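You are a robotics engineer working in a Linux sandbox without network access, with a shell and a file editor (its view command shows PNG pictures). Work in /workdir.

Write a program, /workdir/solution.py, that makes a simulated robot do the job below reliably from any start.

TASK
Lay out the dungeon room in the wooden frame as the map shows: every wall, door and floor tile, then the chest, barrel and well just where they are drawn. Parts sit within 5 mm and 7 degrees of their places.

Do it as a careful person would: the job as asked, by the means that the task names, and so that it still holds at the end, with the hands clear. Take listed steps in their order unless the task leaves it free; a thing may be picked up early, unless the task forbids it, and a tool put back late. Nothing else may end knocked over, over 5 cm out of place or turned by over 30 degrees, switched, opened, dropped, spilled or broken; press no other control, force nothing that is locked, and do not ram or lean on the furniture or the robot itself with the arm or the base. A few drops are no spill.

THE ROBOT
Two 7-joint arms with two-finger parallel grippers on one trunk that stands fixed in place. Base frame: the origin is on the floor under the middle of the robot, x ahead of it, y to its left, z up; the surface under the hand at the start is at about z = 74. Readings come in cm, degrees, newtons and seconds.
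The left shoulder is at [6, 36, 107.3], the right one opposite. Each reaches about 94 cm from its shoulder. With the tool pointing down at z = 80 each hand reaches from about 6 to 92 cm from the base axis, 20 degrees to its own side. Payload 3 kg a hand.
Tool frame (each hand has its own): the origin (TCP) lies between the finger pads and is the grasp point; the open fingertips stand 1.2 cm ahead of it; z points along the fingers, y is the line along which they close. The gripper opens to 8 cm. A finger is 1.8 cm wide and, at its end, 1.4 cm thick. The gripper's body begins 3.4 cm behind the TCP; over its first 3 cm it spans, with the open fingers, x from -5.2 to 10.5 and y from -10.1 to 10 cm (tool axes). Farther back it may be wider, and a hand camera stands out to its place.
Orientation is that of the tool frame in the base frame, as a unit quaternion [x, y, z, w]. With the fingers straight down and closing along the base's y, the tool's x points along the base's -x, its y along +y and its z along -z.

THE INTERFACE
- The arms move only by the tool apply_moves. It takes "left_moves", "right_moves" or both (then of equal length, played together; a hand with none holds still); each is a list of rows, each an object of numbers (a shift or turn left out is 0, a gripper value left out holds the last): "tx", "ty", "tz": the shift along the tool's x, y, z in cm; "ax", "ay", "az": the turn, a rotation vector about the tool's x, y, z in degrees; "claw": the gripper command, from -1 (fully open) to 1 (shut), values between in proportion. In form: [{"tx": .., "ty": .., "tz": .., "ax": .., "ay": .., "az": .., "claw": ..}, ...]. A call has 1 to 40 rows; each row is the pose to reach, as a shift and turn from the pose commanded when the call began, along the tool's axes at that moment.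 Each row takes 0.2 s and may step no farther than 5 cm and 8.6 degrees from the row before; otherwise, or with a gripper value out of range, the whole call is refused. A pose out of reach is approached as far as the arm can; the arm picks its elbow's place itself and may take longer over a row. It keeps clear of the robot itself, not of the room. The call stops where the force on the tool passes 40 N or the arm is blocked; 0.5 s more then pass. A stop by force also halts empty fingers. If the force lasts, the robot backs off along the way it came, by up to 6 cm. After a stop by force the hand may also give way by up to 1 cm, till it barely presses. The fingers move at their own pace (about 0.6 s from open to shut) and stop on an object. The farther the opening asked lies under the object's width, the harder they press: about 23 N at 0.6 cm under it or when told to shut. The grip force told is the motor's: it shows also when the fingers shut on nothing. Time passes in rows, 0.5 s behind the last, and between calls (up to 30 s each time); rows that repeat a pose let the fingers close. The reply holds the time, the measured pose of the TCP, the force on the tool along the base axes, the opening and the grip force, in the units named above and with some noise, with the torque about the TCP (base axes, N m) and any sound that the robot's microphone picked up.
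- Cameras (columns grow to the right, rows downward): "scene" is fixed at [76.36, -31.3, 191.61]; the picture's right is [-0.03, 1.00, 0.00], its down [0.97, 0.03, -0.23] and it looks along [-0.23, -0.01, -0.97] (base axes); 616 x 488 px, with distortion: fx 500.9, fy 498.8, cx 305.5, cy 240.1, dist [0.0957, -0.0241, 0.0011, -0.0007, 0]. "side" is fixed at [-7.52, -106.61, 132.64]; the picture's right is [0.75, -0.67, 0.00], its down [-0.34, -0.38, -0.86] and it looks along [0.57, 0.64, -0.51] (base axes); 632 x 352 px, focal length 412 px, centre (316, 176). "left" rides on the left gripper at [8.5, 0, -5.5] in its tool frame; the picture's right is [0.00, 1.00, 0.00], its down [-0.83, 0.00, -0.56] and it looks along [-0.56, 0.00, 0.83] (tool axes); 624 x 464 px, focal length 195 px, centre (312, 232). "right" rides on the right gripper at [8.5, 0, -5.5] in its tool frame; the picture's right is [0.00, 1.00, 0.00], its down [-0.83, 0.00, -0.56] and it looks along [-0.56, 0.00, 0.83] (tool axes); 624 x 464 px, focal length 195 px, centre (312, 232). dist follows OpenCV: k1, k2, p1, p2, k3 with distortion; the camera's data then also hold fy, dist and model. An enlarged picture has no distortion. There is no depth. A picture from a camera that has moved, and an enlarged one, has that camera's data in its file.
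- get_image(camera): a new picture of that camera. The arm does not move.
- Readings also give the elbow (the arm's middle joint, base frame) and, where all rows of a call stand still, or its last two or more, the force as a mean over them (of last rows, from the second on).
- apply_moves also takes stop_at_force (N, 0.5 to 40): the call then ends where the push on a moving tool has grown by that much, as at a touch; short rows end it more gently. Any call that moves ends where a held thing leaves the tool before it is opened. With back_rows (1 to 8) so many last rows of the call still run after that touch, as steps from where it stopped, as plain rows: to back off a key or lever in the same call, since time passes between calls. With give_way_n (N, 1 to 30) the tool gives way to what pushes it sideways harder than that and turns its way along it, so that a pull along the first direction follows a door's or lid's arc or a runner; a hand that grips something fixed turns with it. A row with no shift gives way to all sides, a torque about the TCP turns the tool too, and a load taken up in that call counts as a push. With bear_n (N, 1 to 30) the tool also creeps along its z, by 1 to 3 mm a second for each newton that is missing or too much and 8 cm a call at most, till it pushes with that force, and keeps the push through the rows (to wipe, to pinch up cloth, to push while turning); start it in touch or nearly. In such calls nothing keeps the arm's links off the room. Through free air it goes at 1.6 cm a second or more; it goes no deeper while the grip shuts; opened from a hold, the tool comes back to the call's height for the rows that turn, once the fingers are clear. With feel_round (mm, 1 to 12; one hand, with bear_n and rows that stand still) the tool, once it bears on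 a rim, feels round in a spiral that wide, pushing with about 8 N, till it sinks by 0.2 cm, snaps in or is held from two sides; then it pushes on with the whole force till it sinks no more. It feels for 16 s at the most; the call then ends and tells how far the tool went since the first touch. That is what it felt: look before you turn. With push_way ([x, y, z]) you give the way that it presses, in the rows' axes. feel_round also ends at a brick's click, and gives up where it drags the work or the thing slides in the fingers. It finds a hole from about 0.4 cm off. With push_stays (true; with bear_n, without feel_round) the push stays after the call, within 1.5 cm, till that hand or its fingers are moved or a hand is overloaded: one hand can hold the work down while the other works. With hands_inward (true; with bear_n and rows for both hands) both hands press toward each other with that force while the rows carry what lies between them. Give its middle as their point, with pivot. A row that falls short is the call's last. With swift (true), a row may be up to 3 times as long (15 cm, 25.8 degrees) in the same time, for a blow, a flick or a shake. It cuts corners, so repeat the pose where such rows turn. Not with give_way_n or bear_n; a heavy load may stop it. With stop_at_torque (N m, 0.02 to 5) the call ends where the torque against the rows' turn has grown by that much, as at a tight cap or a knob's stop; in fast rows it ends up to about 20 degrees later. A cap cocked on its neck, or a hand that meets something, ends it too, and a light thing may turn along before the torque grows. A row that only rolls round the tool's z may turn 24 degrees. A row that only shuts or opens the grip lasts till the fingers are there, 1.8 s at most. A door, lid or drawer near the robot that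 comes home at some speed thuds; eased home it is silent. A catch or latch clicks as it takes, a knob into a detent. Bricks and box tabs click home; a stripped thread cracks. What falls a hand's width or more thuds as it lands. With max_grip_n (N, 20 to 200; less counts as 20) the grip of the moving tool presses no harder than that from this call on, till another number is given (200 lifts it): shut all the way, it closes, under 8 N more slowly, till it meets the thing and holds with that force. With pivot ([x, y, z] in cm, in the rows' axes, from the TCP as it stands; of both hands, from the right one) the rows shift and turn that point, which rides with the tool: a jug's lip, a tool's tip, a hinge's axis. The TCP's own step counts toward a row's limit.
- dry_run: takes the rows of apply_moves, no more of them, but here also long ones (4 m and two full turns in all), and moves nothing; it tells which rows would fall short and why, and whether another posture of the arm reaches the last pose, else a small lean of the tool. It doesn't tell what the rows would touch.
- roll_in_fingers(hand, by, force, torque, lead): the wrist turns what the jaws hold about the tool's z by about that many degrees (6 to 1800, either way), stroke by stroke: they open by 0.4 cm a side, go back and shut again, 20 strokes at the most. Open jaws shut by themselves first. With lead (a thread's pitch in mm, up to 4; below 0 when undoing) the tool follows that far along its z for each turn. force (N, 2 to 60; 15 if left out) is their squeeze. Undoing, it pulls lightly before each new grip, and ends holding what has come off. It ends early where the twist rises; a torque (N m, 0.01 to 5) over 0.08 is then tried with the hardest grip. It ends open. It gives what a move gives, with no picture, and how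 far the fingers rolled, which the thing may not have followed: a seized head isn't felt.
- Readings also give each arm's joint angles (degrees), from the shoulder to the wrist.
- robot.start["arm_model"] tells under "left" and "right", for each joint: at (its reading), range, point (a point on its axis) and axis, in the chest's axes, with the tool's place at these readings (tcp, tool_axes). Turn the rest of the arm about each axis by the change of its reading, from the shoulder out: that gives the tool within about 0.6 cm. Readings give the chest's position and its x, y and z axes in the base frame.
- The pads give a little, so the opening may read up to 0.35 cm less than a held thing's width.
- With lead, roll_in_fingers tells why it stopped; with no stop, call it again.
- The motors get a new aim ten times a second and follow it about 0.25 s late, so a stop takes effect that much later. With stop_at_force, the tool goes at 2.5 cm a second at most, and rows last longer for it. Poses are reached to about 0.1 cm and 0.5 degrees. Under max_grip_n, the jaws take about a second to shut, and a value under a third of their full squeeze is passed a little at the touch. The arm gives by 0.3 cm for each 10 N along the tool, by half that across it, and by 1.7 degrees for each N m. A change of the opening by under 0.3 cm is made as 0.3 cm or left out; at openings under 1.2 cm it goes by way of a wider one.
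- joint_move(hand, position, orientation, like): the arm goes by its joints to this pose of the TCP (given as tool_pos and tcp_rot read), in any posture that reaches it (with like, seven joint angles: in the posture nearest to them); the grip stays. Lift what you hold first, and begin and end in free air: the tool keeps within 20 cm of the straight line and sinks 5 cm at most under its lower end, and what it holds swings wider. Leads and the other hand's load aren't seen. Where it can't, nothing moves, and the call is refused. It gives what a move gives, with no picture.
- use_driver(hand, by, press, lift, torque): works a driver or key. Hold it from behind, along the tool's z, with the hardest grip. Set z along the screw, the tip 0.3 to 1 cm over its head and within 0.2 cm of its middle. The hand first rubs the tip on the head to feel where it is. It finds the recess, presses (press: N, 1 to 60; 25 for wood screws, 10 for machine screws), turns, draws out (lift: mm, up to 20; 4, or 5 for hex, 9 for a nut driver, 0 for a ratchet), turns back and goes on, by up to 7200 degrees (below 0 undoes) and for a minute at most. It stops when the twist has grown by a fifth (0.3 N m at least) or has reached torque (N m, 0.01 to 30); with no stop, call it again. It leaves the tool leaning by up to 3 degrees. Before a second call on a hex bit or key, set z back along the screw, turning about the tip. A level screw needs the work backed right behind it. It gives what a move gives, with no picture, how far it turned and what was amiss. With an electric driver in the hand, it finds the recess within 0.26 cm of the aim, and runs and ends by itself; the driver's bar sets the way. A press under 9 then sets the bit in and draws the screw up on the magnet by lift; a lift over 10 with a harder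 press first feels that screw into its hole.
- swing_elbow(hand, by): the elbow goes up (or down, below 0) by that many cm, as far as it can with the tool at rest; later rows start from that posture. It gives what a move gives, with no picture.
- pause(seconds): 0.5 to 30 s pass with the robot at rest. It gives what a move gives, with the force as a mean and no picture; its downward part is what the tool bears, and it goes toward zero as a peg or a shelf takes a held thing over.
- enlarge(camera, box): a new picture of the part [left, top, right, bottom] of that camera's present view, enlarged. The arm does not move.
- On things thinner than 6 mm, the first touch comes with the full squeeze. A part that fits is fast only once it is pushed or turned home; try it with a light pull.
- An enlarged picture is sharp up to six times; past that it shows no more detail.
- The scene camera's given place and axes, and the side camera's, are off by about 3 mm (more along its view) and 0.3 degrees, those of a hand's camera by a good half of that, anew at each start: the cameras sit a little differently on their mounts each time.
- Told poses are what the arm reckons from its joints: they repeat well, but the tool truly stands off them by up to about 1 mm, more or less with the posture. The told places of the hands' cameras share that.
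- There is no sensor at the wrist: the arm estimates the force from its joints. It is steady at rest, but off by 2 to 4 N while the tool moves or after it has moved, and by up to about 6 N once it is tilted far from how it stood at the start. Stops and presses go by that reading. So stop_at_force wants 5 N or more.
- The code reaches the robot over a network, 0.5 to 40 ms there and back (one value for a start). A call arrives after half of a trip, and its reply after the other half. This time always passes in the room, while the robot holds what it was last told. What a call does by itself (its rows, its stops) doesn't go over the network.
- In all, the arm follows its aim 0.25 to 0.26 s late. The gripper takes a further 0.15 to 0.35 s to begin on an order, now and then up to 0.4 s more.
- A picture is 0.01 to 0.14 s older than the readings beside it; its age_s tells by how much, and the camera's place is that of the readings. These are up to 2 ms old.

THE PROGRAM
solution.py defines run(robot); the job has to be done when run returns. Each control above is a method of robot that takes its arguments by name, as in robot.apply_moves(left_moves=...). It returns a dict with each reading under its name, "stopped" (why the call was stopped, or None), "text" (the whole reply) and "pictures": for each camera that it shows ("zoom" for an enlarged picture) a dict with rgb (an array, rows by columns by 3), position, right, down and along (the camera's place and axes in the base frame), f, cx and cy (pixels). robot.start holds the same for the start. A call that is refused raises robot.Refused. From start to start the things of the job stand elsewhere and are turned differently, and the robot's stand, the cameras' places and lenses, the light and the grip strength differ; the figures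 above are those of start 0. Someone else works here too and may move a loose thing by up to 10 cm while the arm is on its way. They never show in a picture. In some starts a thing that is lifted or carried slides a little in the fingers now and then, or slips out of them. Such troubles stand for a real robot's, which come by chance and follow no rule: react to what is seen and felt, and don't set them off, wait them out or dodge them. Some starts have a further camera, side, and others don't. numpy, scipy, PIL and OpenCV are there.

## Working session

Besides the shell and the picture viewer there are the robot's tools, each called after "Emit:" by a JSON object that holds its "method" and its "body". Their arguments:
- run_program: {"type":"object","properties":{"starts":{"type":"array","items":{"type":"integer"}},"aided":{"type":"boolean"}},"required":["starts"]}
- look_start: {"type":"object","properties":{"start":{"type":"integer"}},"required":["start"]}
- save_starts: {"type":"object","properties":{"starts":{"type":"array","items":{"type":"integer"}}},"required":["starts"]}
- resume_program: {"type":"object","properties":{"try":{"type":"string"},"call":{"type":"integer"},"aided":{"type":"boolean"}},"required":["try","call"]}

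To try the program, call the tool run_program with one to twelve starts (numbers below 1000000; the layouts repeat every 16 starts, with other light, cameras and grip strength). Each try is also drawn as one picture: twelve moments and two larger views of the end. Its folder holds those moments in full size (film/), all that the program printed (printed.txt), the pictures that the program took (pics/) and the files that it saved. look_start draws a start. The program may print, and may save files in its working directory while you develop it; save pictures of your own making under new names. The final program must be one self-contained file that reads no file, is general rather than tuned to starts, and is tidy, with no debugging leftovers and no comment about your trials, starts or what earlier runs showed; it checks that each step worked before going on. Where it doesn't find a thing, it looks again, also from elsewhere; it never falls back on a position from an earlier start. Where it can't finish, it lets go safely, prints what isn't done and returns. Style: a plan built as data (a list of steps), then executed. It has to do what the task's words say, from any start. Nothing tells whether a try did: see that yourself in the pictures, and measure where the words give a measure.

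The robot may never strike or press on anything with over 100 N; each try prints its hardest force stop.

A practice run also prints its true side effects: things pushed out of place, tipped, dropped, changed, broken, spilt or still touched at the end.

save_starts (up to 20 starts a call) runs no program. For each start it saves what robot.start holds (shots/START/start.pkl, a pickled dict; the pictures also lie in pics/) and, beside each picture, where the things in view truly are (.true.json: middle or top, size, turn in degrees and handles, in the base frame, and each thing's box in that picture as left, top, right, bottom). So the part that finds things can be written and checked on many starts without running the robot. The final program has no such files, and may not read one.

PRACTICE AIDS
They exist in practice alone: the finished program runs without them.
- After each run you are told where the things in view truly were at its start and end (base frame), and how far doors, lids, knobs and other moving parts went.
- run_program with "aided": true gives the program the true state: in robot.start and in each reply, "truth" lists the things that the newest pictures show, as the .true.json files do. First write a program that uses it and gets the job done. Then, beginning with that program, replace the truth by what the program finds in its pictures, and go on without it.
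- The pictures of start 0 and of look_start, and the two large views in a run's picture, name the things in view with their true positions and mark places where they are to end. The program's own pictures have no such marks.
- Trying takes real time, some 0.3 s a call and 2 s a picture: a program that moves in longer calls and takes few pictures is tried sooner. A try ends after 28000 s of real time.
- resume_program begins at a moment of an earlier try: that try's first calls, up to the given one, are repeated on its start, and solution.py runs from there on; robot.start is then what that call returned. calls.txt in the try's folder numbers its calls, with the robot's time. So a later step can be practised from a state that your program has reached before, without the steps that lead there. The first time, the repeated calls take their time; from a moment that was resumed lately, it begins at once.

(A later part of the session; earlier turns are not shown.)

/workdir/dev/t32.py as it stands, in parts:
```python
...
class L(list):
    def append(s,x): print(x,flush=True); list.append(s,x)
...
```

View /workdir/dev/o.png

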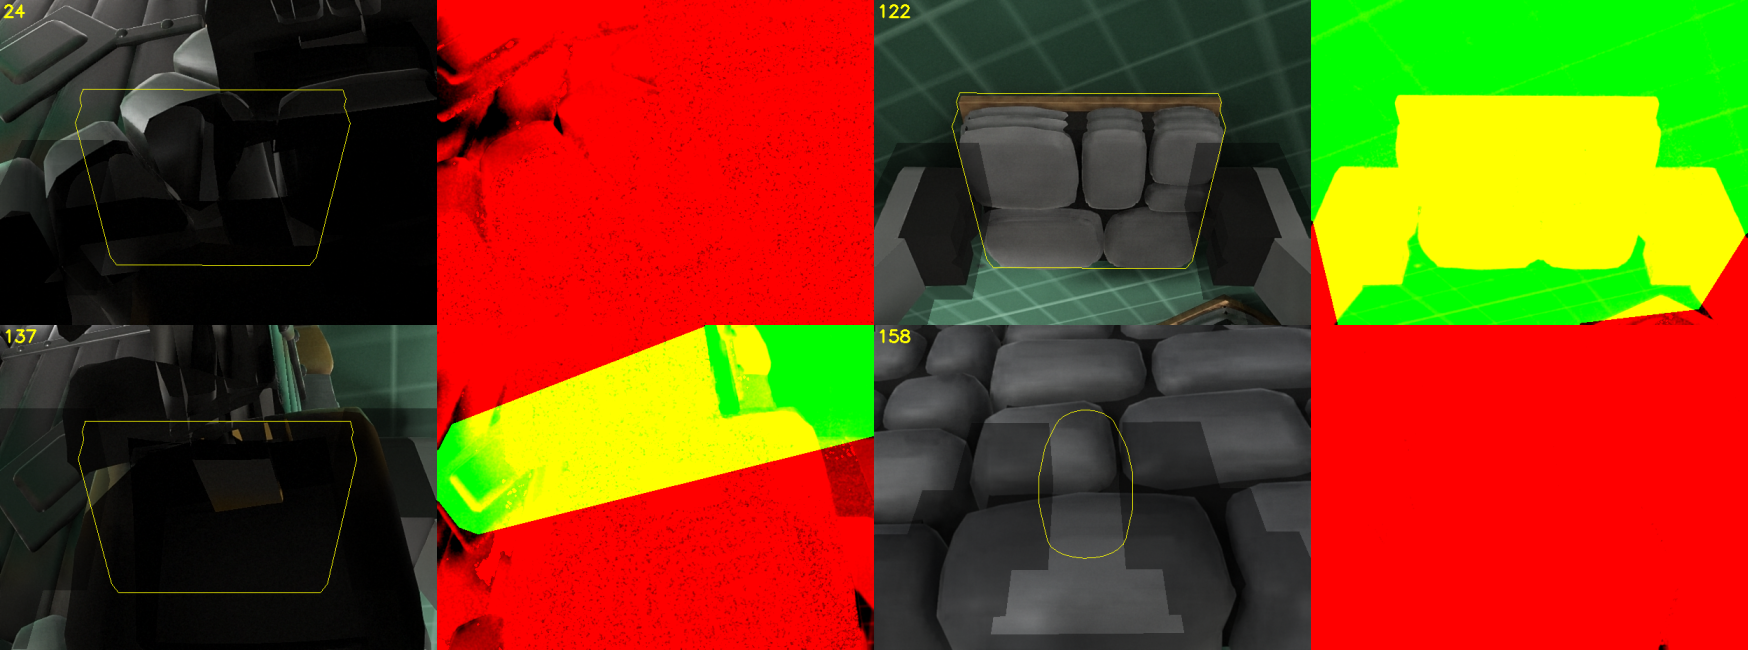

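```bash
cd /workdir; for s in 1 3 4 5 7 8 9 10 11; do echo "== $s"; python - $s <<'E'
import sys,re
L=open(f'/workdir/runs/016_start{sys.argv[1]}/log.txt').read().split('\n')
cur=None;out=[]
for l in L:
    if 'STEP' in l:
        if cur and any('False' in x for x in cur[1:]): print(' | '.join(cur))
        cur=[re.sub(r' j \[.*','',l)]
    elif 'MOVE' in l: cur.append('yaw '+re.findall(r'-> .*\) \[(.*)\] w',l)[0].split()[-1]+' '+re.findall(r'c[\d.]+',l)[0]+' '+re.findall(r'way[\d.]+',l)[0])
    elif 'STOP' in l: cur.append('STOP r'+''.join(re.findall(r'row (\d+)',l)))
    elif 'seat' in l: cur.append(re.sub(r'\s+',' ',l.split('seat')[1].split(']')[0]))
E
done
```

```text
== 1
[404 p84] STEP #17 the corner at (7.6, -7.6) | yaw 90. c0.0 way0.3 | STOP r18 |  False [-0.08 0.01 0.8 0.06 -0.55 0.23 | STOP r18 |  False [-0.19 0.04 0.62 -0.47 -0.09 -0.2  | STOP r18 |  False [ 0.1 -0.21 0.79 -0.56 -0.4 -0.11 | STOP r18 |  False [ 0.01 -0.1 0.81 -0.62 -0.57 0.01
[546 p117] STEP #22 the corner at (-7.6, -7.6) | yaw -0. c0.0 way0.0 | STOP r19 |  False [-0.06 -0.05 0.92 -0.43 -0.21 -0.26 |  True [-0.1 0.16 0.03 0.16 0.3 0.22
[578 p124] STEP #23 the corner at (-7.6, 7.6) | yaw -0. c0.0 way0.0 | STOP r19 |  False [-0.06 0.01 0.8 -0.33 0.16 0.15 |  True [-0.07 0.06 0.01 -0.28 -0.7 -0.33
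== 3
[389 p84] STEP #17 the corner at (7.6, -7.6) | yaw -0. c0.0 way0.0 | STOP r20 |  False [-0.04 0.01 0.88 -0.43 -0.83 -0.43 |  True [-0.1 0.15 0.02 0.3 -0.27 -0.03
[437 p93] STEP #19 the door corner at (7.6, 7.6) | yaw -0. c0.0 way0.0 | STOP r20 |  False [ 0.02 -0.12 0.82 -1.94 -0.03 0.03 |  True [-0.17 0.17 -0.01 0.03 0.19 -0.1 
[470 p100] STEP #20 the corner at (-7.6, -7.6) | yaw -90. c0.0 way0.0 | STOP r18 |  False [-0.04 -0.06 0.89 0.17 -0.12 -0.26 |  True [-0.18 0.12 -0.08 -0.19 1.08 0.24
[502 p107] STEP #21 the corner at (-7.6, 7.6) | yaw -0. c0.0 way0.0 | STOP r19 |  False [-0.04 -0. 0.82 0.13 0.05 -0.05 |  True [-0.09 0.1 -0.06 0.14 0.07 -0.05
== 4
[548 p127] STEP #23 the corner at (7.6, -7.6) | yaw 90. c0.0 way0.0 | STOP r20 |  False [ 0.02 0.03 0.82 -0.01 -0.34 0.06 | STOP r20 |  False [-0.12 0.04 0.73 -0.68 -0.33 0.05 | STOP r20 |  False [ 0.04 -0.12 0.71 0.44 -0.31 0.09 | STOP r21 |  False [-0.1 -0.13 0.57 -0.96 -0.63 0.1 
[635 p150] STEP #26 the corner at (7.6, -7.6) | yaw -90. c0.0 way0.0 | STOP r20 |  False [-0.05 -0.06 0.73 -0.92 -0.19 -0.07 |  True [-0.11 0.01 -0.01 -0.25 -0.04 -0.09
[667 p157] STEP #27 the door corner at (7.6, 7.6) | yaw -0. c0.0 way0.0 | STOP r19 |  False [-0.05 -0.27 0.81 -2.31 0.12 -0.28 |  True [-0.04 0.22 0.02 0.07 -0.38 0.25
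[722 p169] STEP #29 the corner at (-7.6, 7.6) | yaw -0. c0.0 way0.0 | STOP r19 |  False [ 0.07 0.01 0.86 0.03 -0.86 -0.17 |  True [-0.06 0.12 0.06 -0.03 -0.32 0.22
== 5
[492 p97] STEP #20 the corner at (-7.6, -7.6) | yaw 90. c0.0 way0.0 | STOP r19 |  False [-0.01 0.03 0.9 -0.29 -0.27 0.14 |  True [-0.13 0.14 -0.02 0.18 0.37 0.1 
== 7
[1179 p293] STEP #47 the corner at (7.6, -7.6) | yaw 90. c0.0 way0.0 | STOP r20 |  False [-0.06 0.01 0.82 0.17 -0.42 -0.16 | STOP r20 |  False [-0.13 0.11 0.72 -0.31 -0.41 0.41 | STOP r20 |  False [ 0.05 -0.14 0.92 -0.15 -0.14 -0.34 | STOP r20 |  False [ 0.02 -0.02 0.88 -0.35 -0.61 0.11
[1298 p321] STEP #51 the door corner at (7.6, 7.6) | yaw -90. c0.0 way0.0 | STOP r20 |  False [-0.06 0.05 0.85 -0.6 0.22 -0.05 |  True [-0.06 0.14 0.04 0.39 -0.16 -0.05
[1337 p328] STEP #52 the corner at (-7.6, -7.6) | yaw -90. c0.0 way0.0 | STOP r19 |  False [ 0.03 -0.04 0.86 -0.29 -0.22 0.13 | STOP r19 |  False [-0.06 0.02 0.83 -0.37 -0.49 0.01 | STOP r19 |  False [ 0.09 -0.11 0.9 0.04 -0.14 0.03 | STOP r19 |  False [ 0.07 -0.1 0.89 -0.47 -0.72 0. 
== 8
[565 p126] STEP #25 the corner at (7.6, -7.6) | yaw 90. c0.0 way0.3 | STOP r18 |  False [-0.05 0.04 0.81 0.15 -0.08 0.26 |  True [-0.1 0.13 -0.13 0.44 0.01 -0.25
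== 9
[435 p85] STEP #17 the corner at (7.6, -7.6) | yaw 90. c0.0 way0.0 | STOP r19 |  False [-0.03 0.07 0.91 -0.21 -0.19 0.28 |  True [-0.13 0.06 0.04 -0.02 -0.03 -0.26
[471 p92] STEP #18 the door corner at (7.6, 7.6) | yaw 90. c0.0 way0.0 | STOP r19 |  False [ 0.02 0. 0.85 -0.36 -0.11 -0.04 |  True [-0.08 0.1 0. 0.31 -0.11 -0.02
== 10
[546 p125] STEP #23 the wall at (-2.5, 7.6) | yaw -0. c0.0 way0.0 | STOP r15 |  False [-0.04 0.71 0.28 5.31 -4.38 0.13 |  True [-0.1 0.11 -0.09 0.36 -0.22 0.16
[658 p148] STEP #28 the corner at (7.6, -7.6) | yaw -0. c0.0 way0.0 | STOP r19 |  False [-0.03 0.04 0.85 -0.46 -0.63 -0.04 | STOP r20 |  False [-0.11 0.01 0.86 -0.87 -0.61 0.21 | STOP r20 |  False [ 0.13 -0.05 0.88 0.02 -0.65 -0.22 | STOP r20 |  False [ 0.06 -0.1 0.87 -0.75 -0.79 -0.11
[746 p171] STEP #31 the corner at (7.6, -7.6) | yaw -0. c0.0 way0.0 | STOP r20 |  False [ 0.07 -0.02 0.78 -0.56 -0.93 0.09 |  True [-0.06 0.1 -0.02 0.09 -0.03 0.05
[778 p178] STEP #32 the door corner at (7.6, 7.6) | yaw 90. c0.0 way0.0 | STOP r20 |  False [ 0.03 -0.01 0.75 -0.31 -0.9 -0.32 | STOP r20 |  False [-0.02 0.14 0.68 -0.35 -0.77 0.09 | STOP r21 |  False [ 0.46 0.14 1.06 -0.41 -4.96 -0.35 | STOP r22 |  False [ 0.03 0.23 0.7 -0.16 -0.2 0.18
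[865 p201] STEP #35 the door corner at (7.6, 7.6) | yaw 90. c0.0 way0.0 |  False [-0.08 0.22 0.53 0.1 -0.02 0.26
[968 p228] STEP #40 the corner at (-7.6, 7.6) | yaw -0. c0.0 way0.0 | STOP r25 |  False [-0.17 0.08 0.77 -0.06 0.99 -0.33 | STOP r20 |  False [-0.09 0.19 0.68 -0.07 0.19 0.13 | STOP r19 |  False [ 0.07 0.08 0.74 -0.1 0.29 -0.05 | STOP r20 |  False [ 0.02 0.03 0.74 -0.1 0.27 -0.2 
== 11
[591 p128] STEP #25 the corner at (7.6, -7.6) | yaw -90. c0.0 way0.0 | STOP r19 |  False [-0.03 -0.16 0.89 -1.06 0.11 -0.09 |  True [-0.15 0.06 0.03 -0.47 0.27 -0.08
[627 p135] STEP #26 the door corner at (7.6, 7.6) | yaw -90. c0.0 way0.0 | STOP r20 |  False [-0.04 0.05 0.77 -0.22 0.15 -0.23 | STOP r21 |  True [-0.11 0.14 0.04 -0.1 -0.49 0.31
```

```bash
cd /workdir && ls && ls src dev runs && wc -l src/*.py && cat src/a_base.py src/b_models.py
```

```text
dev
pics
runs
shots
solution.py
src
start0
dev:
a.png
a.txt
b.png
cache0.pkl
cache10.pkl
cache12.pkl
cache13.pkl
cache14.pkl
cache2.pkl
cache6.pkl
cache8.pkl
cal0.npy
collect.py
core.py
data.py
ed.py
full1.pkl
full10.pkl
full11.pkl
full15.pkl
full3.pkl
full4.pkl
full5.pkl
full7.pkl
full8.pkl
full9.pkl
head.py
lib.py
m0.png
m1.png
m2.png
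m3.png
mk.sh
mont.py
o.png
resume.py
sheet.py
stats.py
stats2.py
t1.py
t10.py
t11.py
t12.py
t13.py
t14.py
t15.py
t16.py
t17.py
t18.py
t19.py
t2.py
t20.py
t21.py
t22.py
t23.py
t24.py
t25.py
t26.py
t27.py
t28.py
t29.py
t3.py
t30.py
t31.py
t32.py
t33.py
t34.py
t35.py
t36.py
t4.py
t5.py
t6.py
t7.py
t8.py
t9.py
tile.py
wrap.py

runs:
002_start0
003_start0
004_start0
005_start13
005_start6
006_start0
006_start10
006_start12
006_start14
006_start2
006_start8
007_start0
008_start0
009_start0
010_start0
012_start0
013_start10
014_start10
015_start0
016_start1
016_start10
016_start11
016_start15
016_start3
016_start4
016_start5
016_start7
016_start8
016_start9

src:
a_base.py
b_models.py
c_arm.py
d_view.py
e_frame.py
f_sight.py
g_paint.py
g_skin.py
g_stereo.py
h_scene.py
i_moves.py
j_plan.py
k_work.py
l_job.py
   157 src/a_base.py
   297 src/b_models.py
   127 src/c_arm.py
   162 src/d_view.py
   161 src/e_frame.py
   197 src/f_sight.py
    74 src/g_paint.py
    89 src/g_skin.py
   146 src/g_stereo.py
   220 src/h_scene.py
   225 src/i_moves.py
   133 src/j_plan.py
   354 src/k_work.py
   149 src/l_job.py
  2491 total
"""Lay out the dungeon room in the wooden frame as the map shows it.

The right hand does the work and its camera does the looking. The program measures the frame,
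reads the map, builds a list of steps from it and executes them, checking each one by sight.
Lengths are in cm, angles in degrees, poses are 4 x 4 matrices in the base frame.
"""

import itertools
from collections import Counter
from contextlib import suppress
from copy import copy
from dataclasses import dataclass, field
from functools import cached_property, lru_cache
from operator import attrgetter, itemgetter

import cv2
import numpy as np
from scipy.ndimage import gaussian_filter1d, grey_closing, maximum_filter1d
from scipy.optimize import least_squares
from scipy.sparse import coo_matrix
from scipy.sparse.csgraph import dijkstra
from scipy.spatial import ConvexHull, KDTree
from scipy.spatial.transform import Rotation


class Trouble(Exception):
    """A step went wrong in a way that a new look and a new attempt may mend."""

    def __init__(self, reason, place=None):
        super().__init__(reason)
        self.place = place      # where things may no longer be as they are thought to be


class Stuck(Exception):
    """The job cannot go on."""


# ---------------------------------------------------------------------------- geometry

UP = np.array([0.0, 0.0, 1.0])
first_item = itemgetter(0)


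def shifted(x=0.0, y=0.0, z=0.0, turn=(0.0, 0.0, 0.0)):
    """A pose from a shift and a rotation vector."""
    pose = np.eye(4)
    pose[:3, :3] = cv2.Rodrigues(np.radians(np.asarray(turn, float)))[0]
    pose[:3, 3] = x, y, z
    return pose


def upright(x=0.0, y=0.0, z=0.0, yaw=0.0):
    return shifted(x, y, z, (0.0, 0.0, yaw))


def raised(pose, height):
    return shifted(z=height) @ pose


def at_height(pose, z):
    return raised(pose, z - pose[2, 3])


def about(point, motion):
    """The motion, made about a point instead of the origin."""
    return shifted(*point) @ motion @ shifted(*np.negative(point))


def inverse(pose):
    back = np.eye(4)
    back[:3, :3] = pose[:3, :3].T
    back[:3, 3] = -pose[:3, 3] @ pose[:3, :3]
    return back


def carried(pose, points):
    return np.asarray(points) @ pose[:3, :3].T + pose[:3, 3]


def turn_of(pose):
    return Rotation.from_matrix(pose[:3, :3]).as_rotvec(degrees=True)


def yaw_of(pose):
    return np.degrees(np.arctan2(pose[1, 0] - pose[0, 1], pose[0, 0] + pose[1, 1]))


def tilt_of(pose):
    return np.degrees(np.arccos(np.clip(pose[2, 2], -1, 1)))


def wrapped(angle, period=360.0):
    return (angle + period / 2) % period - period / 2


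def length(vector):
    return np.linalg.norm(vector, axis=-1)


def unit(vector):
    return vector / (length(vector)[..., None] + 1e-12)


def spaced(low, high, step):
    return np.linspace(low, high, int(np.ceil((high - low) / step - 1e-9)) + 1)


def lattice(*axes):
    return np.stack(np.meshgrid(*axes, indexing="ij"), -1).reshape(-1, len(axes))


def box(xs, ys, zs):
    """A box as its lowest and its highest corner."""
    return np.array([sorted(xs), sorted(ys), sorted(zs)], float).T


def corners(block, bevel=0.0):
    """The vertices of a box whose edges are bevelled."""
    if not bevel:
        return lattice(*block.T)
    insets = [np.outer([1, -1], 1 - axis) * bevel for axis in np.eye(3)]
    return np.vstack([lattice(*(block + inset).T) for inset in insets])


def surface(block, step, faces=1):
    """Points on a box that lie on at least so many of its faces: 2 gives its edges."""
    points = lattice(*(spaced(low, high, step) for low, high in block.T))
    return points[(np.isclose(points, block[0]) | np.isclose(points, block[1])).sum(1) >= faces]


def grown(block, margin):
    return block + np.array([[-margin], [margin]])


def gaps_to_boxes(points, blocks):
    """The distance from each point to the nearest box; negative inside."""
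    beyond = np.maximum(blocks[:, None, 0] - points, points - blocks[:, None, 1])
    return (length(np.maximum(beyond, 0)) + np.minimum(beyond.max(-1), 0)).min(0)


def joined(lists):
    return list(itertools.chain.from_iterable(lists))


def spread_out(places, merits, apart, count):
    """The indices of the best places, no two of them nearer than apart."""
    merits, best = np.array(merits, float), []
    while len(best) < count and merits.max(initial=-np.inf) > -np.inf:
        best.append(merits.argmax())
        merits[length(places - places[best[-1]]) < apart] = -np.inf
    return best


def revolved(profile):
    angles = np.radians(np.arange(0, 360, 15))
    return np.array([(r * np.cos(a), r * np.sin(a), z) for r, z in profile for a in angles])


# ---------------------------------------------------------------------------- shapes

TIP = 1.2                   # the fingertips stand this far ahead of the TCP
WIDE_OPEN = 8.0
PLAY = 0.55                 # between an open finger and the piece
GRAIN = 0.25                # the spacing of points on surfaces
FINGERS_DOWN = shifted(turn=(0, 180, 0))


def hand_pose(place, yaw=0.0, lean=0.0):
    """Fingers down; at yaw 0 the camera is on the robot's side and a lean lifts the fingers away."""
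    return upright(*place, yaw) @ FINGERS_DOWN @ shifted(turn=(0, -lean, 0))


@dataclass(eq=False)
class Grasp:
    """A way to hold a piece. To gain reach, the hand may come to it askew or off centre."""
    pose: np.ndarray        # of the hand, in the axes of the piece that it holds
    width: float
    cost: float
    skew: float = 0.0       # the shutting fingers tip the piece by this much
    sweep: int = 0          # +1 or -1: one wide open finger draws the piece to the middle

    @property
    def square(self):
        return not (self.skew or self.sweep)

    @property
    def opening(self):
        return WIDE_OPEN if self.sweep else self.width + 2 * PLAY + abs(self.skew) / 30

    @property
    def approach(self):
        """What grasps have in common that differ only in the place of the fingertips."""
        return tuple(self.pose[:3, 1:3].round(2).flat)

    @cached_property
    def before(self):
        """The hand's pose by the piece at rest."""
        if self.square:
            return self.pose
        aside = self.sweep * ((WIDE_OPEN - self.width) / 2 - PLAY - abs(self.skew) / 60)
        pose = self.pose @ about((0, 0, TIP), shifted(turn=(self.skew, 0, 0))) @ shifted(y=aside)
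        tips = carried(pose, np.vstack([corners(part) for part in finger_boxes(self.opening)]))
        return raised(pose, max(0.2 - tips[:, 2].min(), 0))


def pinch(tips, closing, width, cost=0.0, skews=(0,), sweeps=(0,)):
    """The grasps with the fingertips at one place that close along one level direction."""
    return [Grasp(hand_pose(tips, closing + side, lean) @ shifted(z=-TIP), width,
                  cost + abs(skew) / 2 + 4 * abs(sweep), skew, sweep)
            for side in (-90, 90) for lean in np.arange(-52.5, 53, 7.5)
            for skew in skews for sweep in sweeps]


@dataclass(eq=False)
class Form:
    """The shape of a thing. A piece has its origin under its middle."""
    blocks: list            # boxes that enclose it
    solids: list = ()       # convex parts that make its outline in a picture
    period: float = 360     # the least turn about the vertical that leaves it alike; 0 if round
    grasps: list = ()       # for when it stands upright
    zones: list = ()        # (axis, box): parts that can be pinched along that axis, any way up
    has_top: bool = True    # whether its two ends differ

    @cached_property
    def edges(self):
        return np.vstack([surface(block, 0.6, 2) for block in self.blocks])

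    @cached_property
    def shell(self):
        return np.vstack([surface(block, 0.7) for block in self.blocks])

    @cached_property
    def probes(self):
        """Points a little under its surface."""
        points = np.vstack([surface(grown(block, -0.35), 1.1) for block in self.blocks])
        return points if self.period else points * (0.75, 0.75, 1)

    @cached_property
    def planes(self):
        return [ConvexHull(solid).equations for solid in self.solids]

    @cached_property
    def faces(self):
        """Points all over its surface, with the normals there."""
        points, normals = [], []
        for solid in self.solids:
            hull = ConvexHull(solid)
            triangles = solid[hull.simplices]
            areas = length(np.cross(*(triangles[:, 1:] - triangles[:, :1]).swapaxes(0, 1)))
            chance = np.random.default_rng(0)
            picks = chance.choice(len(areas), int(hull.area / GRAIN ** 2), p=areas / areas.sum())
            points.append((chance.dirichlet((1, 1, 1), len(picks))[..., None] * triangles[picks]).sum(1))
            normals.append(hull.equations[picks, :3])
        points, normals = np.vstack(points), np.vstack(normals)
        outer = self.gaps(points + 0.03 * normals) > 0.01
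        return points[outer], normals[outer]

    @cached_property
    def rests(self):
        """The poses in which it has a face on the ground, by their tilt."""
        rests = []
        for plane in ConvexHull(self.edges).equations:
            axis = np.cross(plane[:3], -UP) + (1e-6, 0, 0)
            rest = shifted(z=-plane[3], turn=unit(axis) * np.degrees(np.arccos(np.clip(-plane[2], -1, 1))))
            if all(rest[2, :3] @ other[2, :3] < 0.99 for other in rests):
                rests.append(rest)
        return sorted((rest for rest in rests if self.has_top or tilt_of(rest) < 100), key=tilt_of)

    @cached_property
    def middle(self):
        return self.faces[0].mean(0)

    def gaps(self, points):
        """About how far the points lie outside of it."""
        return np.min([(points @ planes[:, :3].T + planes[:, 3]).max(1) for planes in self.planes], 0)

    @cached_property
    def reach(self):
        return length(self.edges).max()

    @cached_property
    def bounds(self):
        return np.array([self.edges.min(0), self.edges.max(0)])


@dataclass(eq=False)
class Body:
    form: Form
    pose: np.ndarray
    kind: str = None
    match: float = 1.0          # the share of its outline that the survey found
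    doubtful: bool = False      # another form or turn would look much the same
    inspected: bool = False     # it and its surroundings have been measured from nearby

    @property
    def place(self):
        return self.pose[:3, 3]

    @property
    def middle(self):
        return carried(self.pose, self.form.middle)

    @property
    def edges(self):
        return carried(self.pose, self.form.edges)

    @property
    def bounds(self):
        points = np.vstack(self.solids)
        return np.array([points.min(0), points.max(0)])

    @property
    def bottom(self):
        return self.bounds[0, 2]

    @property
    def solids(self):
        return [carried(self.pose, solid) for solid in self.form.solids]

    def gaps_to(self, points):
        return gaps_to_boxes(carried(inverse(self.pose), points), np.array(self.form.blocks))

    def gap_to(self, points):
        return self.gaps_to(points).min()

    def is_at(self, pose, sideways, upward, turn):
        """Whether it is that near to the pose, or to one in which it would look the same."""
        miss = inverse(pose) @ self.pose
        yaw = wrapped(yaw_of(miss), self.form.period or 1)
        return (length(miss[:2, 3]) < sideways and abs(miss[2, 3]) < upward
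                and max(abs(yaw), tilt_of(miss)) < turn)

    def touches(self, other, margin):
        if other.gap_to(self.place[None]) > self.form.reach + margin:
            return False
        if self.gap_to(other.place[None]) > other.form.reach + margin:
            return False
        return self.gap_to(other.edges) < margin or other.gap_to(self.edges) < margin


# ---------------------------------------------------------------------------- the things

TABLE_ABOUT = 74.0
MAT_LOW, MAT_HIGH = (18.0, -100.0), (100.0, 28.0)       # where pieces may lie

CELLS = 4
CELL = 5.17                 # pitch of the frame's grid
FRAME_INNER = 10.35         # half widths of the frame; its origin is the middle of its floor
FRAME_OUTER = 11.95
FRAME_FLOOR = 0.9           # above the table
RIM = 0.6                   # above the frame's floor
WHOLE, SIDE = (-FRAME_OUTER, FRAME_OUTER), np.array([FRAME_INNER, FRAME_OUTER])
FRAME = Form([box(WHOLE, WHOLE, (-FRAME_FLOOR, 0))]
             + [box(*spans, (0, RIM)) for side in (SIDE, -SIDE)
                for spans in ((side, WHOLE), (WHOLE, side))],
             [corners(grown(box(WHOLE, WHOLE, (-FRAME_FLOOR, RIM)), 0.15))])

PLAN_SIDE = 24.1            # the square plan on the map; the map's origin is its middle
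MAP_SPAN, MAP_FOOT = (-14.5, 28.1), -15.2
MAP = Form([box(MAP_SPAN, (MAP_FOOT, -MAP_FOOT), (-13.0, 0.0))],
           [np.array([(x, y, z) for x in np.add(MAP_SPAN, (-0.3, 0.3))
                      for y, z in ((-15.7, 0.3), (15.6, 0.3), (15.6, -1.0), (-7.5, -14.0))])])

TILE = 5.08
HALF = TILE / 2
PAVING = 0.9
WALL_TOP = 5.9
WALL_MIDDLE = 1.98
WALL_THICK = 1.06
WALL_SPAN = WALL_MIDDLE + np.array([-0.5, 0.5]) * WALL_THICK

FLOOR = box((-HALF, HALF), (-HALF, HALF), (0.0, PAVING))
NORTH_WALL = box((-HALF, HALF), WALL_SPAN, (0.0, WALL_TOP))
WEST_WALL = box(-WALL_SPAN, (-HALF, HALF), (0.0, WALL_TOP))
PAVED = [corners(box((-HALF, HALF), (-HALF, HALF), (0.0, 0.25))), corners(FLOOR, 0.2)]
NORTH_STONES, WEST_STONES = corners(NORTH_WALL, 0.15), corners(WEST_WALL, 0.15)
LID = [(x, 0.85 * np.cos(a), 1.5 + 0.6 * np.sin(a))
       for x in (-1.48, 1.48) for a in np.linspace(0, np.pi, 9)]
CHEST_BOX = box((-1.48, 1.48), (-0.85, 0.85), (0, 2.1))


def plates(*blocks):
    return [(axis, block) for block in blocks for axis in range(3)]


def diameters(width, heights):
    across = box((-width / 2, width / 2), (-0.45, 0.45), heights)
    return [(0, across), (1, across[:, [1, 0, 2]])]


SKEWS = (0, -6, 6, -12, 12)
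FAR = {"skews": (0, -8, 8, -15, 15, -22, 22), "sweeps": (0, -1, 1)}
FLAT = Form(
    [FLOOR], PAVED, 90,
    joined(pinch((0, along, z), 0, TILE, cost + abs(along))
           + pinch((along, 0, z), 90, TILE, cost + abs(along))
           for z, cost in ((0.2, 0), (0.42, 1), (0.65, 2), (0.85, 3))
           for along in (0, -1, 1, -1.9, 1.9)),
    plates(FLOOR))
STRAIGHT = Form(
    [FLOOR, NORTH_WALL], PAVED + [NORTH_STONES], 360,
    joined([pinch((0, WALL_MIDDLE, 3.9), 90, WALL_THICK), pinch((0, WALL_MIDDLE, 4.2), 0, TILE, 2)]
           + [pinch((x, WALL_MIDDLE, 4.5), 90, WALL_THICK, 3, **FAR) for x in (-1.6, 1.6)]),
    plates(FLOOR, NORTH_WALL))
CORNER = Form(
    [FLOOR, NORTH_WALL, WEST_WALL], STRAIGHT.solids + [WEST_STONES], 360,
    joined(pinch((along, WALL_MIDDLE, z), 90, WALL_THICK, cost, **more)
           + pinch((-WALL_MIDDLE, -along, z), 0, WALL_THICK, cost, **more)
           for along, z, cost, more in ((0.4, 3.9, 0, {}), (1.6, 4.4, 2, FAR))),
    plates(FLOOR, NORTH_WALL, WEST_WALL))
CHEST = Form(
    [CHEST_BOX], [np.vstack([lattice(*CHEST_BOX.T[:2], (0,)), LID])], 180,
    pinch((0, 0, 0.85), 0, 2.96, 0, SKEWS) + pinch((0, 0, 0.85), 90, 1.7, 0.5, SKEWS),
    plates(CHEST_BOX))
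BARREL = Form(
    [box((-1.05, 1.05), (-1.05, 1.05), (0, 2.75))],
    [revolved([(0.8, 0), (1.01, 0.7), (1.07, 1.38), (1.01, 2.05), (0.8, 2.75)])], 0,
    joined(pinch((0, 0, 0.85), closing, 2.14, 0, SKEWS) for closing in range(0, 180, 10)),
    diameters(2.14, (0.85, 1.9)) + [(2, box((-0.6, 0.6), (-0.6, 0.6), (0, 2.75)))], has_top=False)
WELL = Form(
    [box((-1.6, 1.6), (-1.6, 1.6), (0, 2.0))],
    [revolved([(1.46, 0), (1.6, 0.2), (1.6, 1.8), (1.46, 2.0)])], 0,
    joined(pinch((0, 0, 0.85), closing, 3.2, 0, SKEWS) for closing in range(0, 180, 10)),
    diameters(3.2, (0.1, 1.9)) + [(2, box((-1.2, 1.2), (-1.2, 1.2), (0, 2.0)))])
WATER = Form(WELL.blocks, [revolved([(0.98, 1.8), (0.98, 1.82)])], 0)

FORMS = {"flagstone": FLAT, "grate": FLAT, "wall": STRAIGHT, "door": STRAIGHT,
         "corner": CORNER, "door corner": CORNER, "chest": CHEST, "barrel": BARREL, "well": WELL}
PROPS = ("chest", "barrel", "well")

HAND_BODY = [box((-2.1, 2.1), (-9.4, 9.4), (-11.6, -3.4)),
             box((-2.1, 2.1), (-10.2, 10.2), (-11.6, -4.1)),
             box((7.2, 10.9), (-1.5, 1.5), (-8.5, -4.9)),
             box((2.0, 8.0), (-0.7, 0.7), (-10.0, -6.7)),
             box((-5.3, -2.1), (-2.0, 2.0), (-8.3, -4.4)),
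             box((-3.0, 3.0), (-9.0, 9.0), (-15.5, -11.0)),
             box((-4.3, 4.3), (-4.3, 4.3), (-26.0, -11.0))]


PAD_STEP = 0.3
PAD = lattice(spaced(-0.75, 0.75, PAD_STEP), [0.0], spaced(-1.65, -0.15, PAD_STEP))     # from the tips


def finger_boxes(opening):
    parts = [(0.95, 0.0, 1.45, -0.65, TIP), (1.05, 0.8, 2.0, -1.5, -0.6),
             (1.1, 1.05, 2.55, -3.4, -1.5)]
    return [box((-half, half), (side * (opening / 2 + inner), side * (opening / 2 + outer)), span)
            for half, inner, outer, *span in parts for side in (-1, 1)]


@lru_cache
def hand_form(opening):
    return Form(HAND_BODY + finger_boxes(opening))
```

```bash
cd /workdir && cat src/i_moves.py
```

```text
# ---------------------------------------------------------------------------- choosing moves

HEADROOM = 1.3              # between what travels and what it passes
DRAG = 8.0                  # how far a finger draws a piece that cannot be taken
BLOCKER_COST = 6.0          # of setting a piece aside, against the costs of grasps and ways


@dataclass
class Way:
    """The poses through which a piece is brought down; it is let go at the last."""
    poses: list
    cost: float = 0.0
    outward: np.ndarray = None  # for a way into the frame: away from the tiles that it meets,
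    level: float = None         # and the height at which the piece comes to rest

    @property
    def precise(self):
        """Whether it needs a hand that points down and holds the piece squarely."""
        return self.outward is not None

    def hands(self, grasp_pose):
        return [pose @ grasp_pose for pose in self.poses]


@dataclass
class Move:
    piece: Body
    grasp: Grasp
    way: Way
    blockers: list


def hand_tilt(pose):
    return 180 - tilt_of(pose)


def hands(poses, opening):
    return [Body(hand_form(round(opening, 1)), pose) for pose in poses]


class Planner:
    """Finds grasps and routes that are in reach and touch nothing."""

    def __init__(self, scene, arm):
        self.scene, self.arm = scene, arm
        self.setbacks = Counter()       # how often an approach to a piece has led to trouble

    def backed_off(self, hand):
        """The pose from which the hand looks at a piece before it comes straight in."""
        rise = max(self.scene.table + WALL_TOP + HEADROOM + 1.8 - hand[2, 3], 3.0)
        return hand @ shifted(z=-min(rise / -hand[2, 2], 10.0))

    def blockers_of_taking(self, piece, grasp):
        hand = piece.pose @ grasp.before
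        if hands([hand], grasp.opening)[0].touches(piece, 0.15):
            return None
        poses = self.arm.path(hand, [self.backed_off(hand)], 3.0) + [hand, raised(hand, 2.5)]
        return self.scene.blockers(hands(poses, grasp.opening), ignore=piece)

    def blockers_of_putting(self, piece, grasp_pose, width, way, margin=0.0):
        poses = way.hands(grasp_pose)
        if min(map(self.arm.leeway, poses)) < 5 * margin:
            return None
        poses.append(raised(poses[-1], 2.0))
        return self.scene.blockers(hands(poses, width + 2 * PLAY), margin, piece)

    def allows(self, hold, way):
        """Whether the hand, as it really holds the piece, can go down the way."""
        return self.blockers_of_putting(hold.piece, hold.hand, hold.grasp.width, way, -0.25) == []

    def strain(self, hand, most_tilt):
        """How awkward a pose is for the arm; infinite if it will not do."""
        if hand_tilt(hand) > most_tilt or (leeway := self.arm.leeway(hand)) < 0:
            return np.inf
        return hand_tilt(hand) / 10 + max(1 - leeway / 5, 0)

    def best_move(self, pieces, ways, grasps=None):
        """The easiest way to bring one of the pieces down one of the ways, or None."""
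        if not ways:
            return None
        most_tilt = 24 if ways[0].precise else 62
        takings = [(length(piece.place - ways[0].poses[-1][:3, 3]) / 25 + grasp.cost
                    + self.strain(piece.pose @ grasp.before, most_tilt)
                    + 2 * max(self.setbacks[piece, grasp.approach] - 1, 0), piece, grasp)
                   for piece in pieces for grasp in (piece.form.grasps if grasps is None else grasps)
                   if grasp.square or not ways[0].precise]
        best, least = None, np.inf
        for cost, piece, grasp in sorted(takings, key=first_item):
            if cost >= least:
                break
            hand = piece.pose @ grasp.before
            before = self.blockers_of_taking(piece, grasp)
            if before is None:
                continue
            puttings = [(cost + way.cost + self.strain(end, most_tilt)
                         + abs(self.arm.yaw(end) - self.arm.yaw(hand)) / 400, way)
                        for way in ways for end in way.hands(grasp.pose)[-1:]]
            for total, way in sorted(puttings, key=first_item):
                if total + BLOCKER_COST * len(before) >= least:
                    break
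                after = self.blockers_of_putting(piece, grasp.pose, grasp.width, way)
                blockers = list(dict.fromkeys(before + (after or [])))
                total += BLOCKER_COST * len(blockers)
                if after is not None and total < least:
                    if not self.arm.reaches(self.backed_off(hand), hand):
                        break
                    best, least = Move(piece, grasp, way, blockers), total
        return best

    def ways_aside(self, piece, landing=np.eye(4)):
        """Ways to put the piece on a free spot of the mat, upright or as the landing has it."""
        period = piece.form.period or 60 if tilt_of(landing) < 1 else 360
        return [Way([upright(*spot + rise * UP, yaw) @ landing for rise in (HEADROOM + 0.5, 0.0)],
                    rank / 2)
                for rank, spot in enumerate(self.scene.free_spots(piece, self.arm))
                for yaw in range(0, period, 30)]

    def grasps_between(self, form, poses):
        """Grasps that suit a piece in each of these poses, whichever way up it is in them."""
        grasps = []
        for (axis, zone), side, angle in itertools.product(form.zones, (-1, 1), np.arange(0, 360, 7.5)):
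            closing, across = side * np.eye(3)[axis], np.eye(3)[axis - 1]
            turn = shifted(turn=angle * closing)
            turn[:3, :3] = turn[:3, :3] @ np.column_stack([across, closing, np.cross(across, closing)])
            if max(hand_tilt(pose @ turn) for pose in poses) > 60:
                continue
            width = np.ptp(zone[:, axis])
            tips = lattice(*([span.mean()] if index == axis else spaced(span[0] - 1.2, span[1] + 1.2, 0.2)
                             for index, span in enumerate(zone.T)))
            hand = carried(turn @ shifted(z=-TIP), hand_form(round(width + 2 * PLAY, 1)).edges)
            for pose in poses:
                tips = tips[carried(pose, tips)[:, 2] + (hand @ pose[2, :3]).min() > self.scene.table + 0.17]
            pads = tips[:, None] + carried(turn, PAD)
            area = ((pads > zone[0]) & (pads < zone[1])).all(-1).sum(1) * PAD_STEP ** 2
            cost = 3 * np.maximum(1.6 - area, 0) + 0.3 * length(tips - 1.5 * turn[:3, 2] - form.middle)
            grasps += [Grasp(shifted(*tips[index]) @ turn @ shifted(z=-TIP), width, cost[index])
                       for index in spread_out(tips, np.where(area > 0.3, -cost, -np.inf), 0.9, 8)]
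        return grasps

    def move_aside(self, piece):
        """The easiest move of the piece to a free spot, as near to upright as can be; or None."""
        if tilt_of(piece.pose) < 5 and (move := self.best_move([piece], self.ways_aside(piece))):
            return move
        for landing in landings(piece):
            grasps = self.grasps_between(piece.form, [piece.pose, raised(landing, self.scene.table)])
            if grasps and (move := self.best_move([piece], self.ways_aside(piece, landing), grasps)):
                return move
        return None

    def drag(self, piece):
        """A pose with one wide open finger on the piece, and a shift that frees it; or None."""
        def gain(shift):
            room = min(body.gap_to((top + shift)[None]) for body in (scene.frame, scene.board))
            return min(room, 12) + min(arm.leeway(hand_pose(top + shift)), 5)

        scene, arm = self.scene, self.arm
        points = carried(piece.pose, piece.form.faces[0])
        over = points[length((points - piece.bounds.mean(0))[:, :2]) < 0.7]
        top = np.r_[piece.bounds.mean(0)[:2], over[:, 2].max(initial=piece.middle[2])]
        shifts = [DRAG * upright(yaw=yaw)[:3, 0] for yaw in range(0, 360, 30)]
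        poses = []
        for yaw, lean, skew, pad in itertools.product(range(0, 360, 5), spaced(-45, 45, 7.5), (-7, 0, 7),
                                                      finger_boxes(WIDE_OPEN)[:2]):
            hand = hand_pose((0, 0, 0), yaw, lean) @ shifted(turn=(skew, 0, 0))
            tip = carried(hand, corners(pad))
            poses.append(shifted(*top - tip[tip[:, 2] < tip[:, 2].min() + 0.2].mean(0)) @ hand)
        for hand in sorted((pose for pose in poses if arm.leeway(pose) > 0),
                           key=lambda pose: hand_tilt(pose) / 10 - 3 * min(arm.leeway(pose), 2)):
            way_in = hands([raised(hand, 0.3)] + arm.path(hand, [self.backed_off(hand)], 2.0), WIDE_OPEN)
            if scene.blockers(way_in, ignore=piece) != [] or min(body.gap_to(points) for body in way_in) < 0.1:
                continue
            for shift in sorted(shifts, key=gain)[:-4:-1]:
                swept = [Body(body.form, shifted(*shift * part + 0.2 * UP) @ body.pose)
                         for body in (piece, way_in[0]) for part in (0.25, 0.5, 0.75, 1.0)]
                if scene.blockers(swept, ignore=piece) == [] and arm.reaches(self.backed_off(hand), hand):
                    return hand, shift
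        return None

    def is_free(self, pose, margin):
        return self.arm.leeway(pose) > 0 and self.scene.blockers(hands([pose], WIDE_OPEN), margin) == []

    def route(self, goal, opening, load=None):
        """The poses that lead to the goal, or None. A load goes low, and around tall things."""
        arm, scene, start = self.arm, self.scene, self.arm.pose
        terrain = Terrain(scene.bodies, scene.table + (0.0 if load else WALL_TOP))
        points, middle = hand_form(round(opening, 1)).shell, np.zeros(3)
        if load:
            held = inverse(start) @ load.pose
            points = np.vstack([points, carried(held, load.form.shell)])
            middle = carried(held, load.form.bounds.mean(0))
        bottom, end = min(((carried(pose, points)[:, 2].min(), pose) for pose in (start, goal)),
                          key=first_item)
        line = terrain.track([carried(start, middle), carried(goal, middle)], bottom - HEADROOM,
                             end[2, 3] + 3.4 - bottom, arm)
        along = np.r_[0, np.cumsum(length(np.diff(line, axis=0)) + 1e-6)]
        steps = max(along[-1] / (2.2 if load else 4.0), length(arm.angles(goal) - arm.angles(start)) / 7.5)
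        parts = spaced(0, 1, 1 / max(steps, 1))
        places = np.column_stack([np.interp(parts * along[-1], along, axis) for axis in line.T])
        poses = [shifted(*place - carried(pose, middle)[:2]) @ pose
                 for place, pose in zip(places, arm.between(start, goal, parts))]
        heights = np.array([pose[2, 3] for pose in poses])
        needed = heights + [HEADROOM - terrain.room_under(carried(pose, points)) for pose in poses]
        heights = np.maximum(heights, grey_closing(maximum_filter1d(needed, 3), 4, mode="nearest"))
        poses = [at_height(pose, z) for pose, z in zip(poses, heights)]
        if min(map(arm.leeway, poses)) < min(arm.leeway(start), arm.leeway(goal), 0) - 1.0:
            return None
        return [poses[0], *poses, poses[-1], goal]


def landings(piece):
    """How a piece may be put on the mat, the best first: upright, tipped so that it falls upright,
    on its side if it is upside down, or as it lies now."""
    form, turns = piece.form, [np.eye(4)]
    for angle, (x, y) in itertools.product((15, 30, 45), ((1, 0), (-1, 0), (0, 1), (0, -1))):
        to_edge = ((form.bounds - form.middle) @ (x, y, 0)).max()
        if angle < np.degrees(np.arctan2(to_edge, form.middle[2])) - 13:
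            turns.append(shifted(turn=(-angle * y, angle * x, 0)))
    if tilt_of(piece.pose) > 110:
        turns += [rest for rest in form.rests if abs(tilt_of(rest) - 90) < 1]
    if tilt_of(piece.pose) > 45:
        turns.append(max(form.rests, key=lambda rest: rest[2, :3] @ piece.pose[2, :3]))
    bodies = [Body(form, turn) for turn in turns]
    return [shifted(*-body.middle[:2], -body.bottom) @ body.pose for body in bodies]
```

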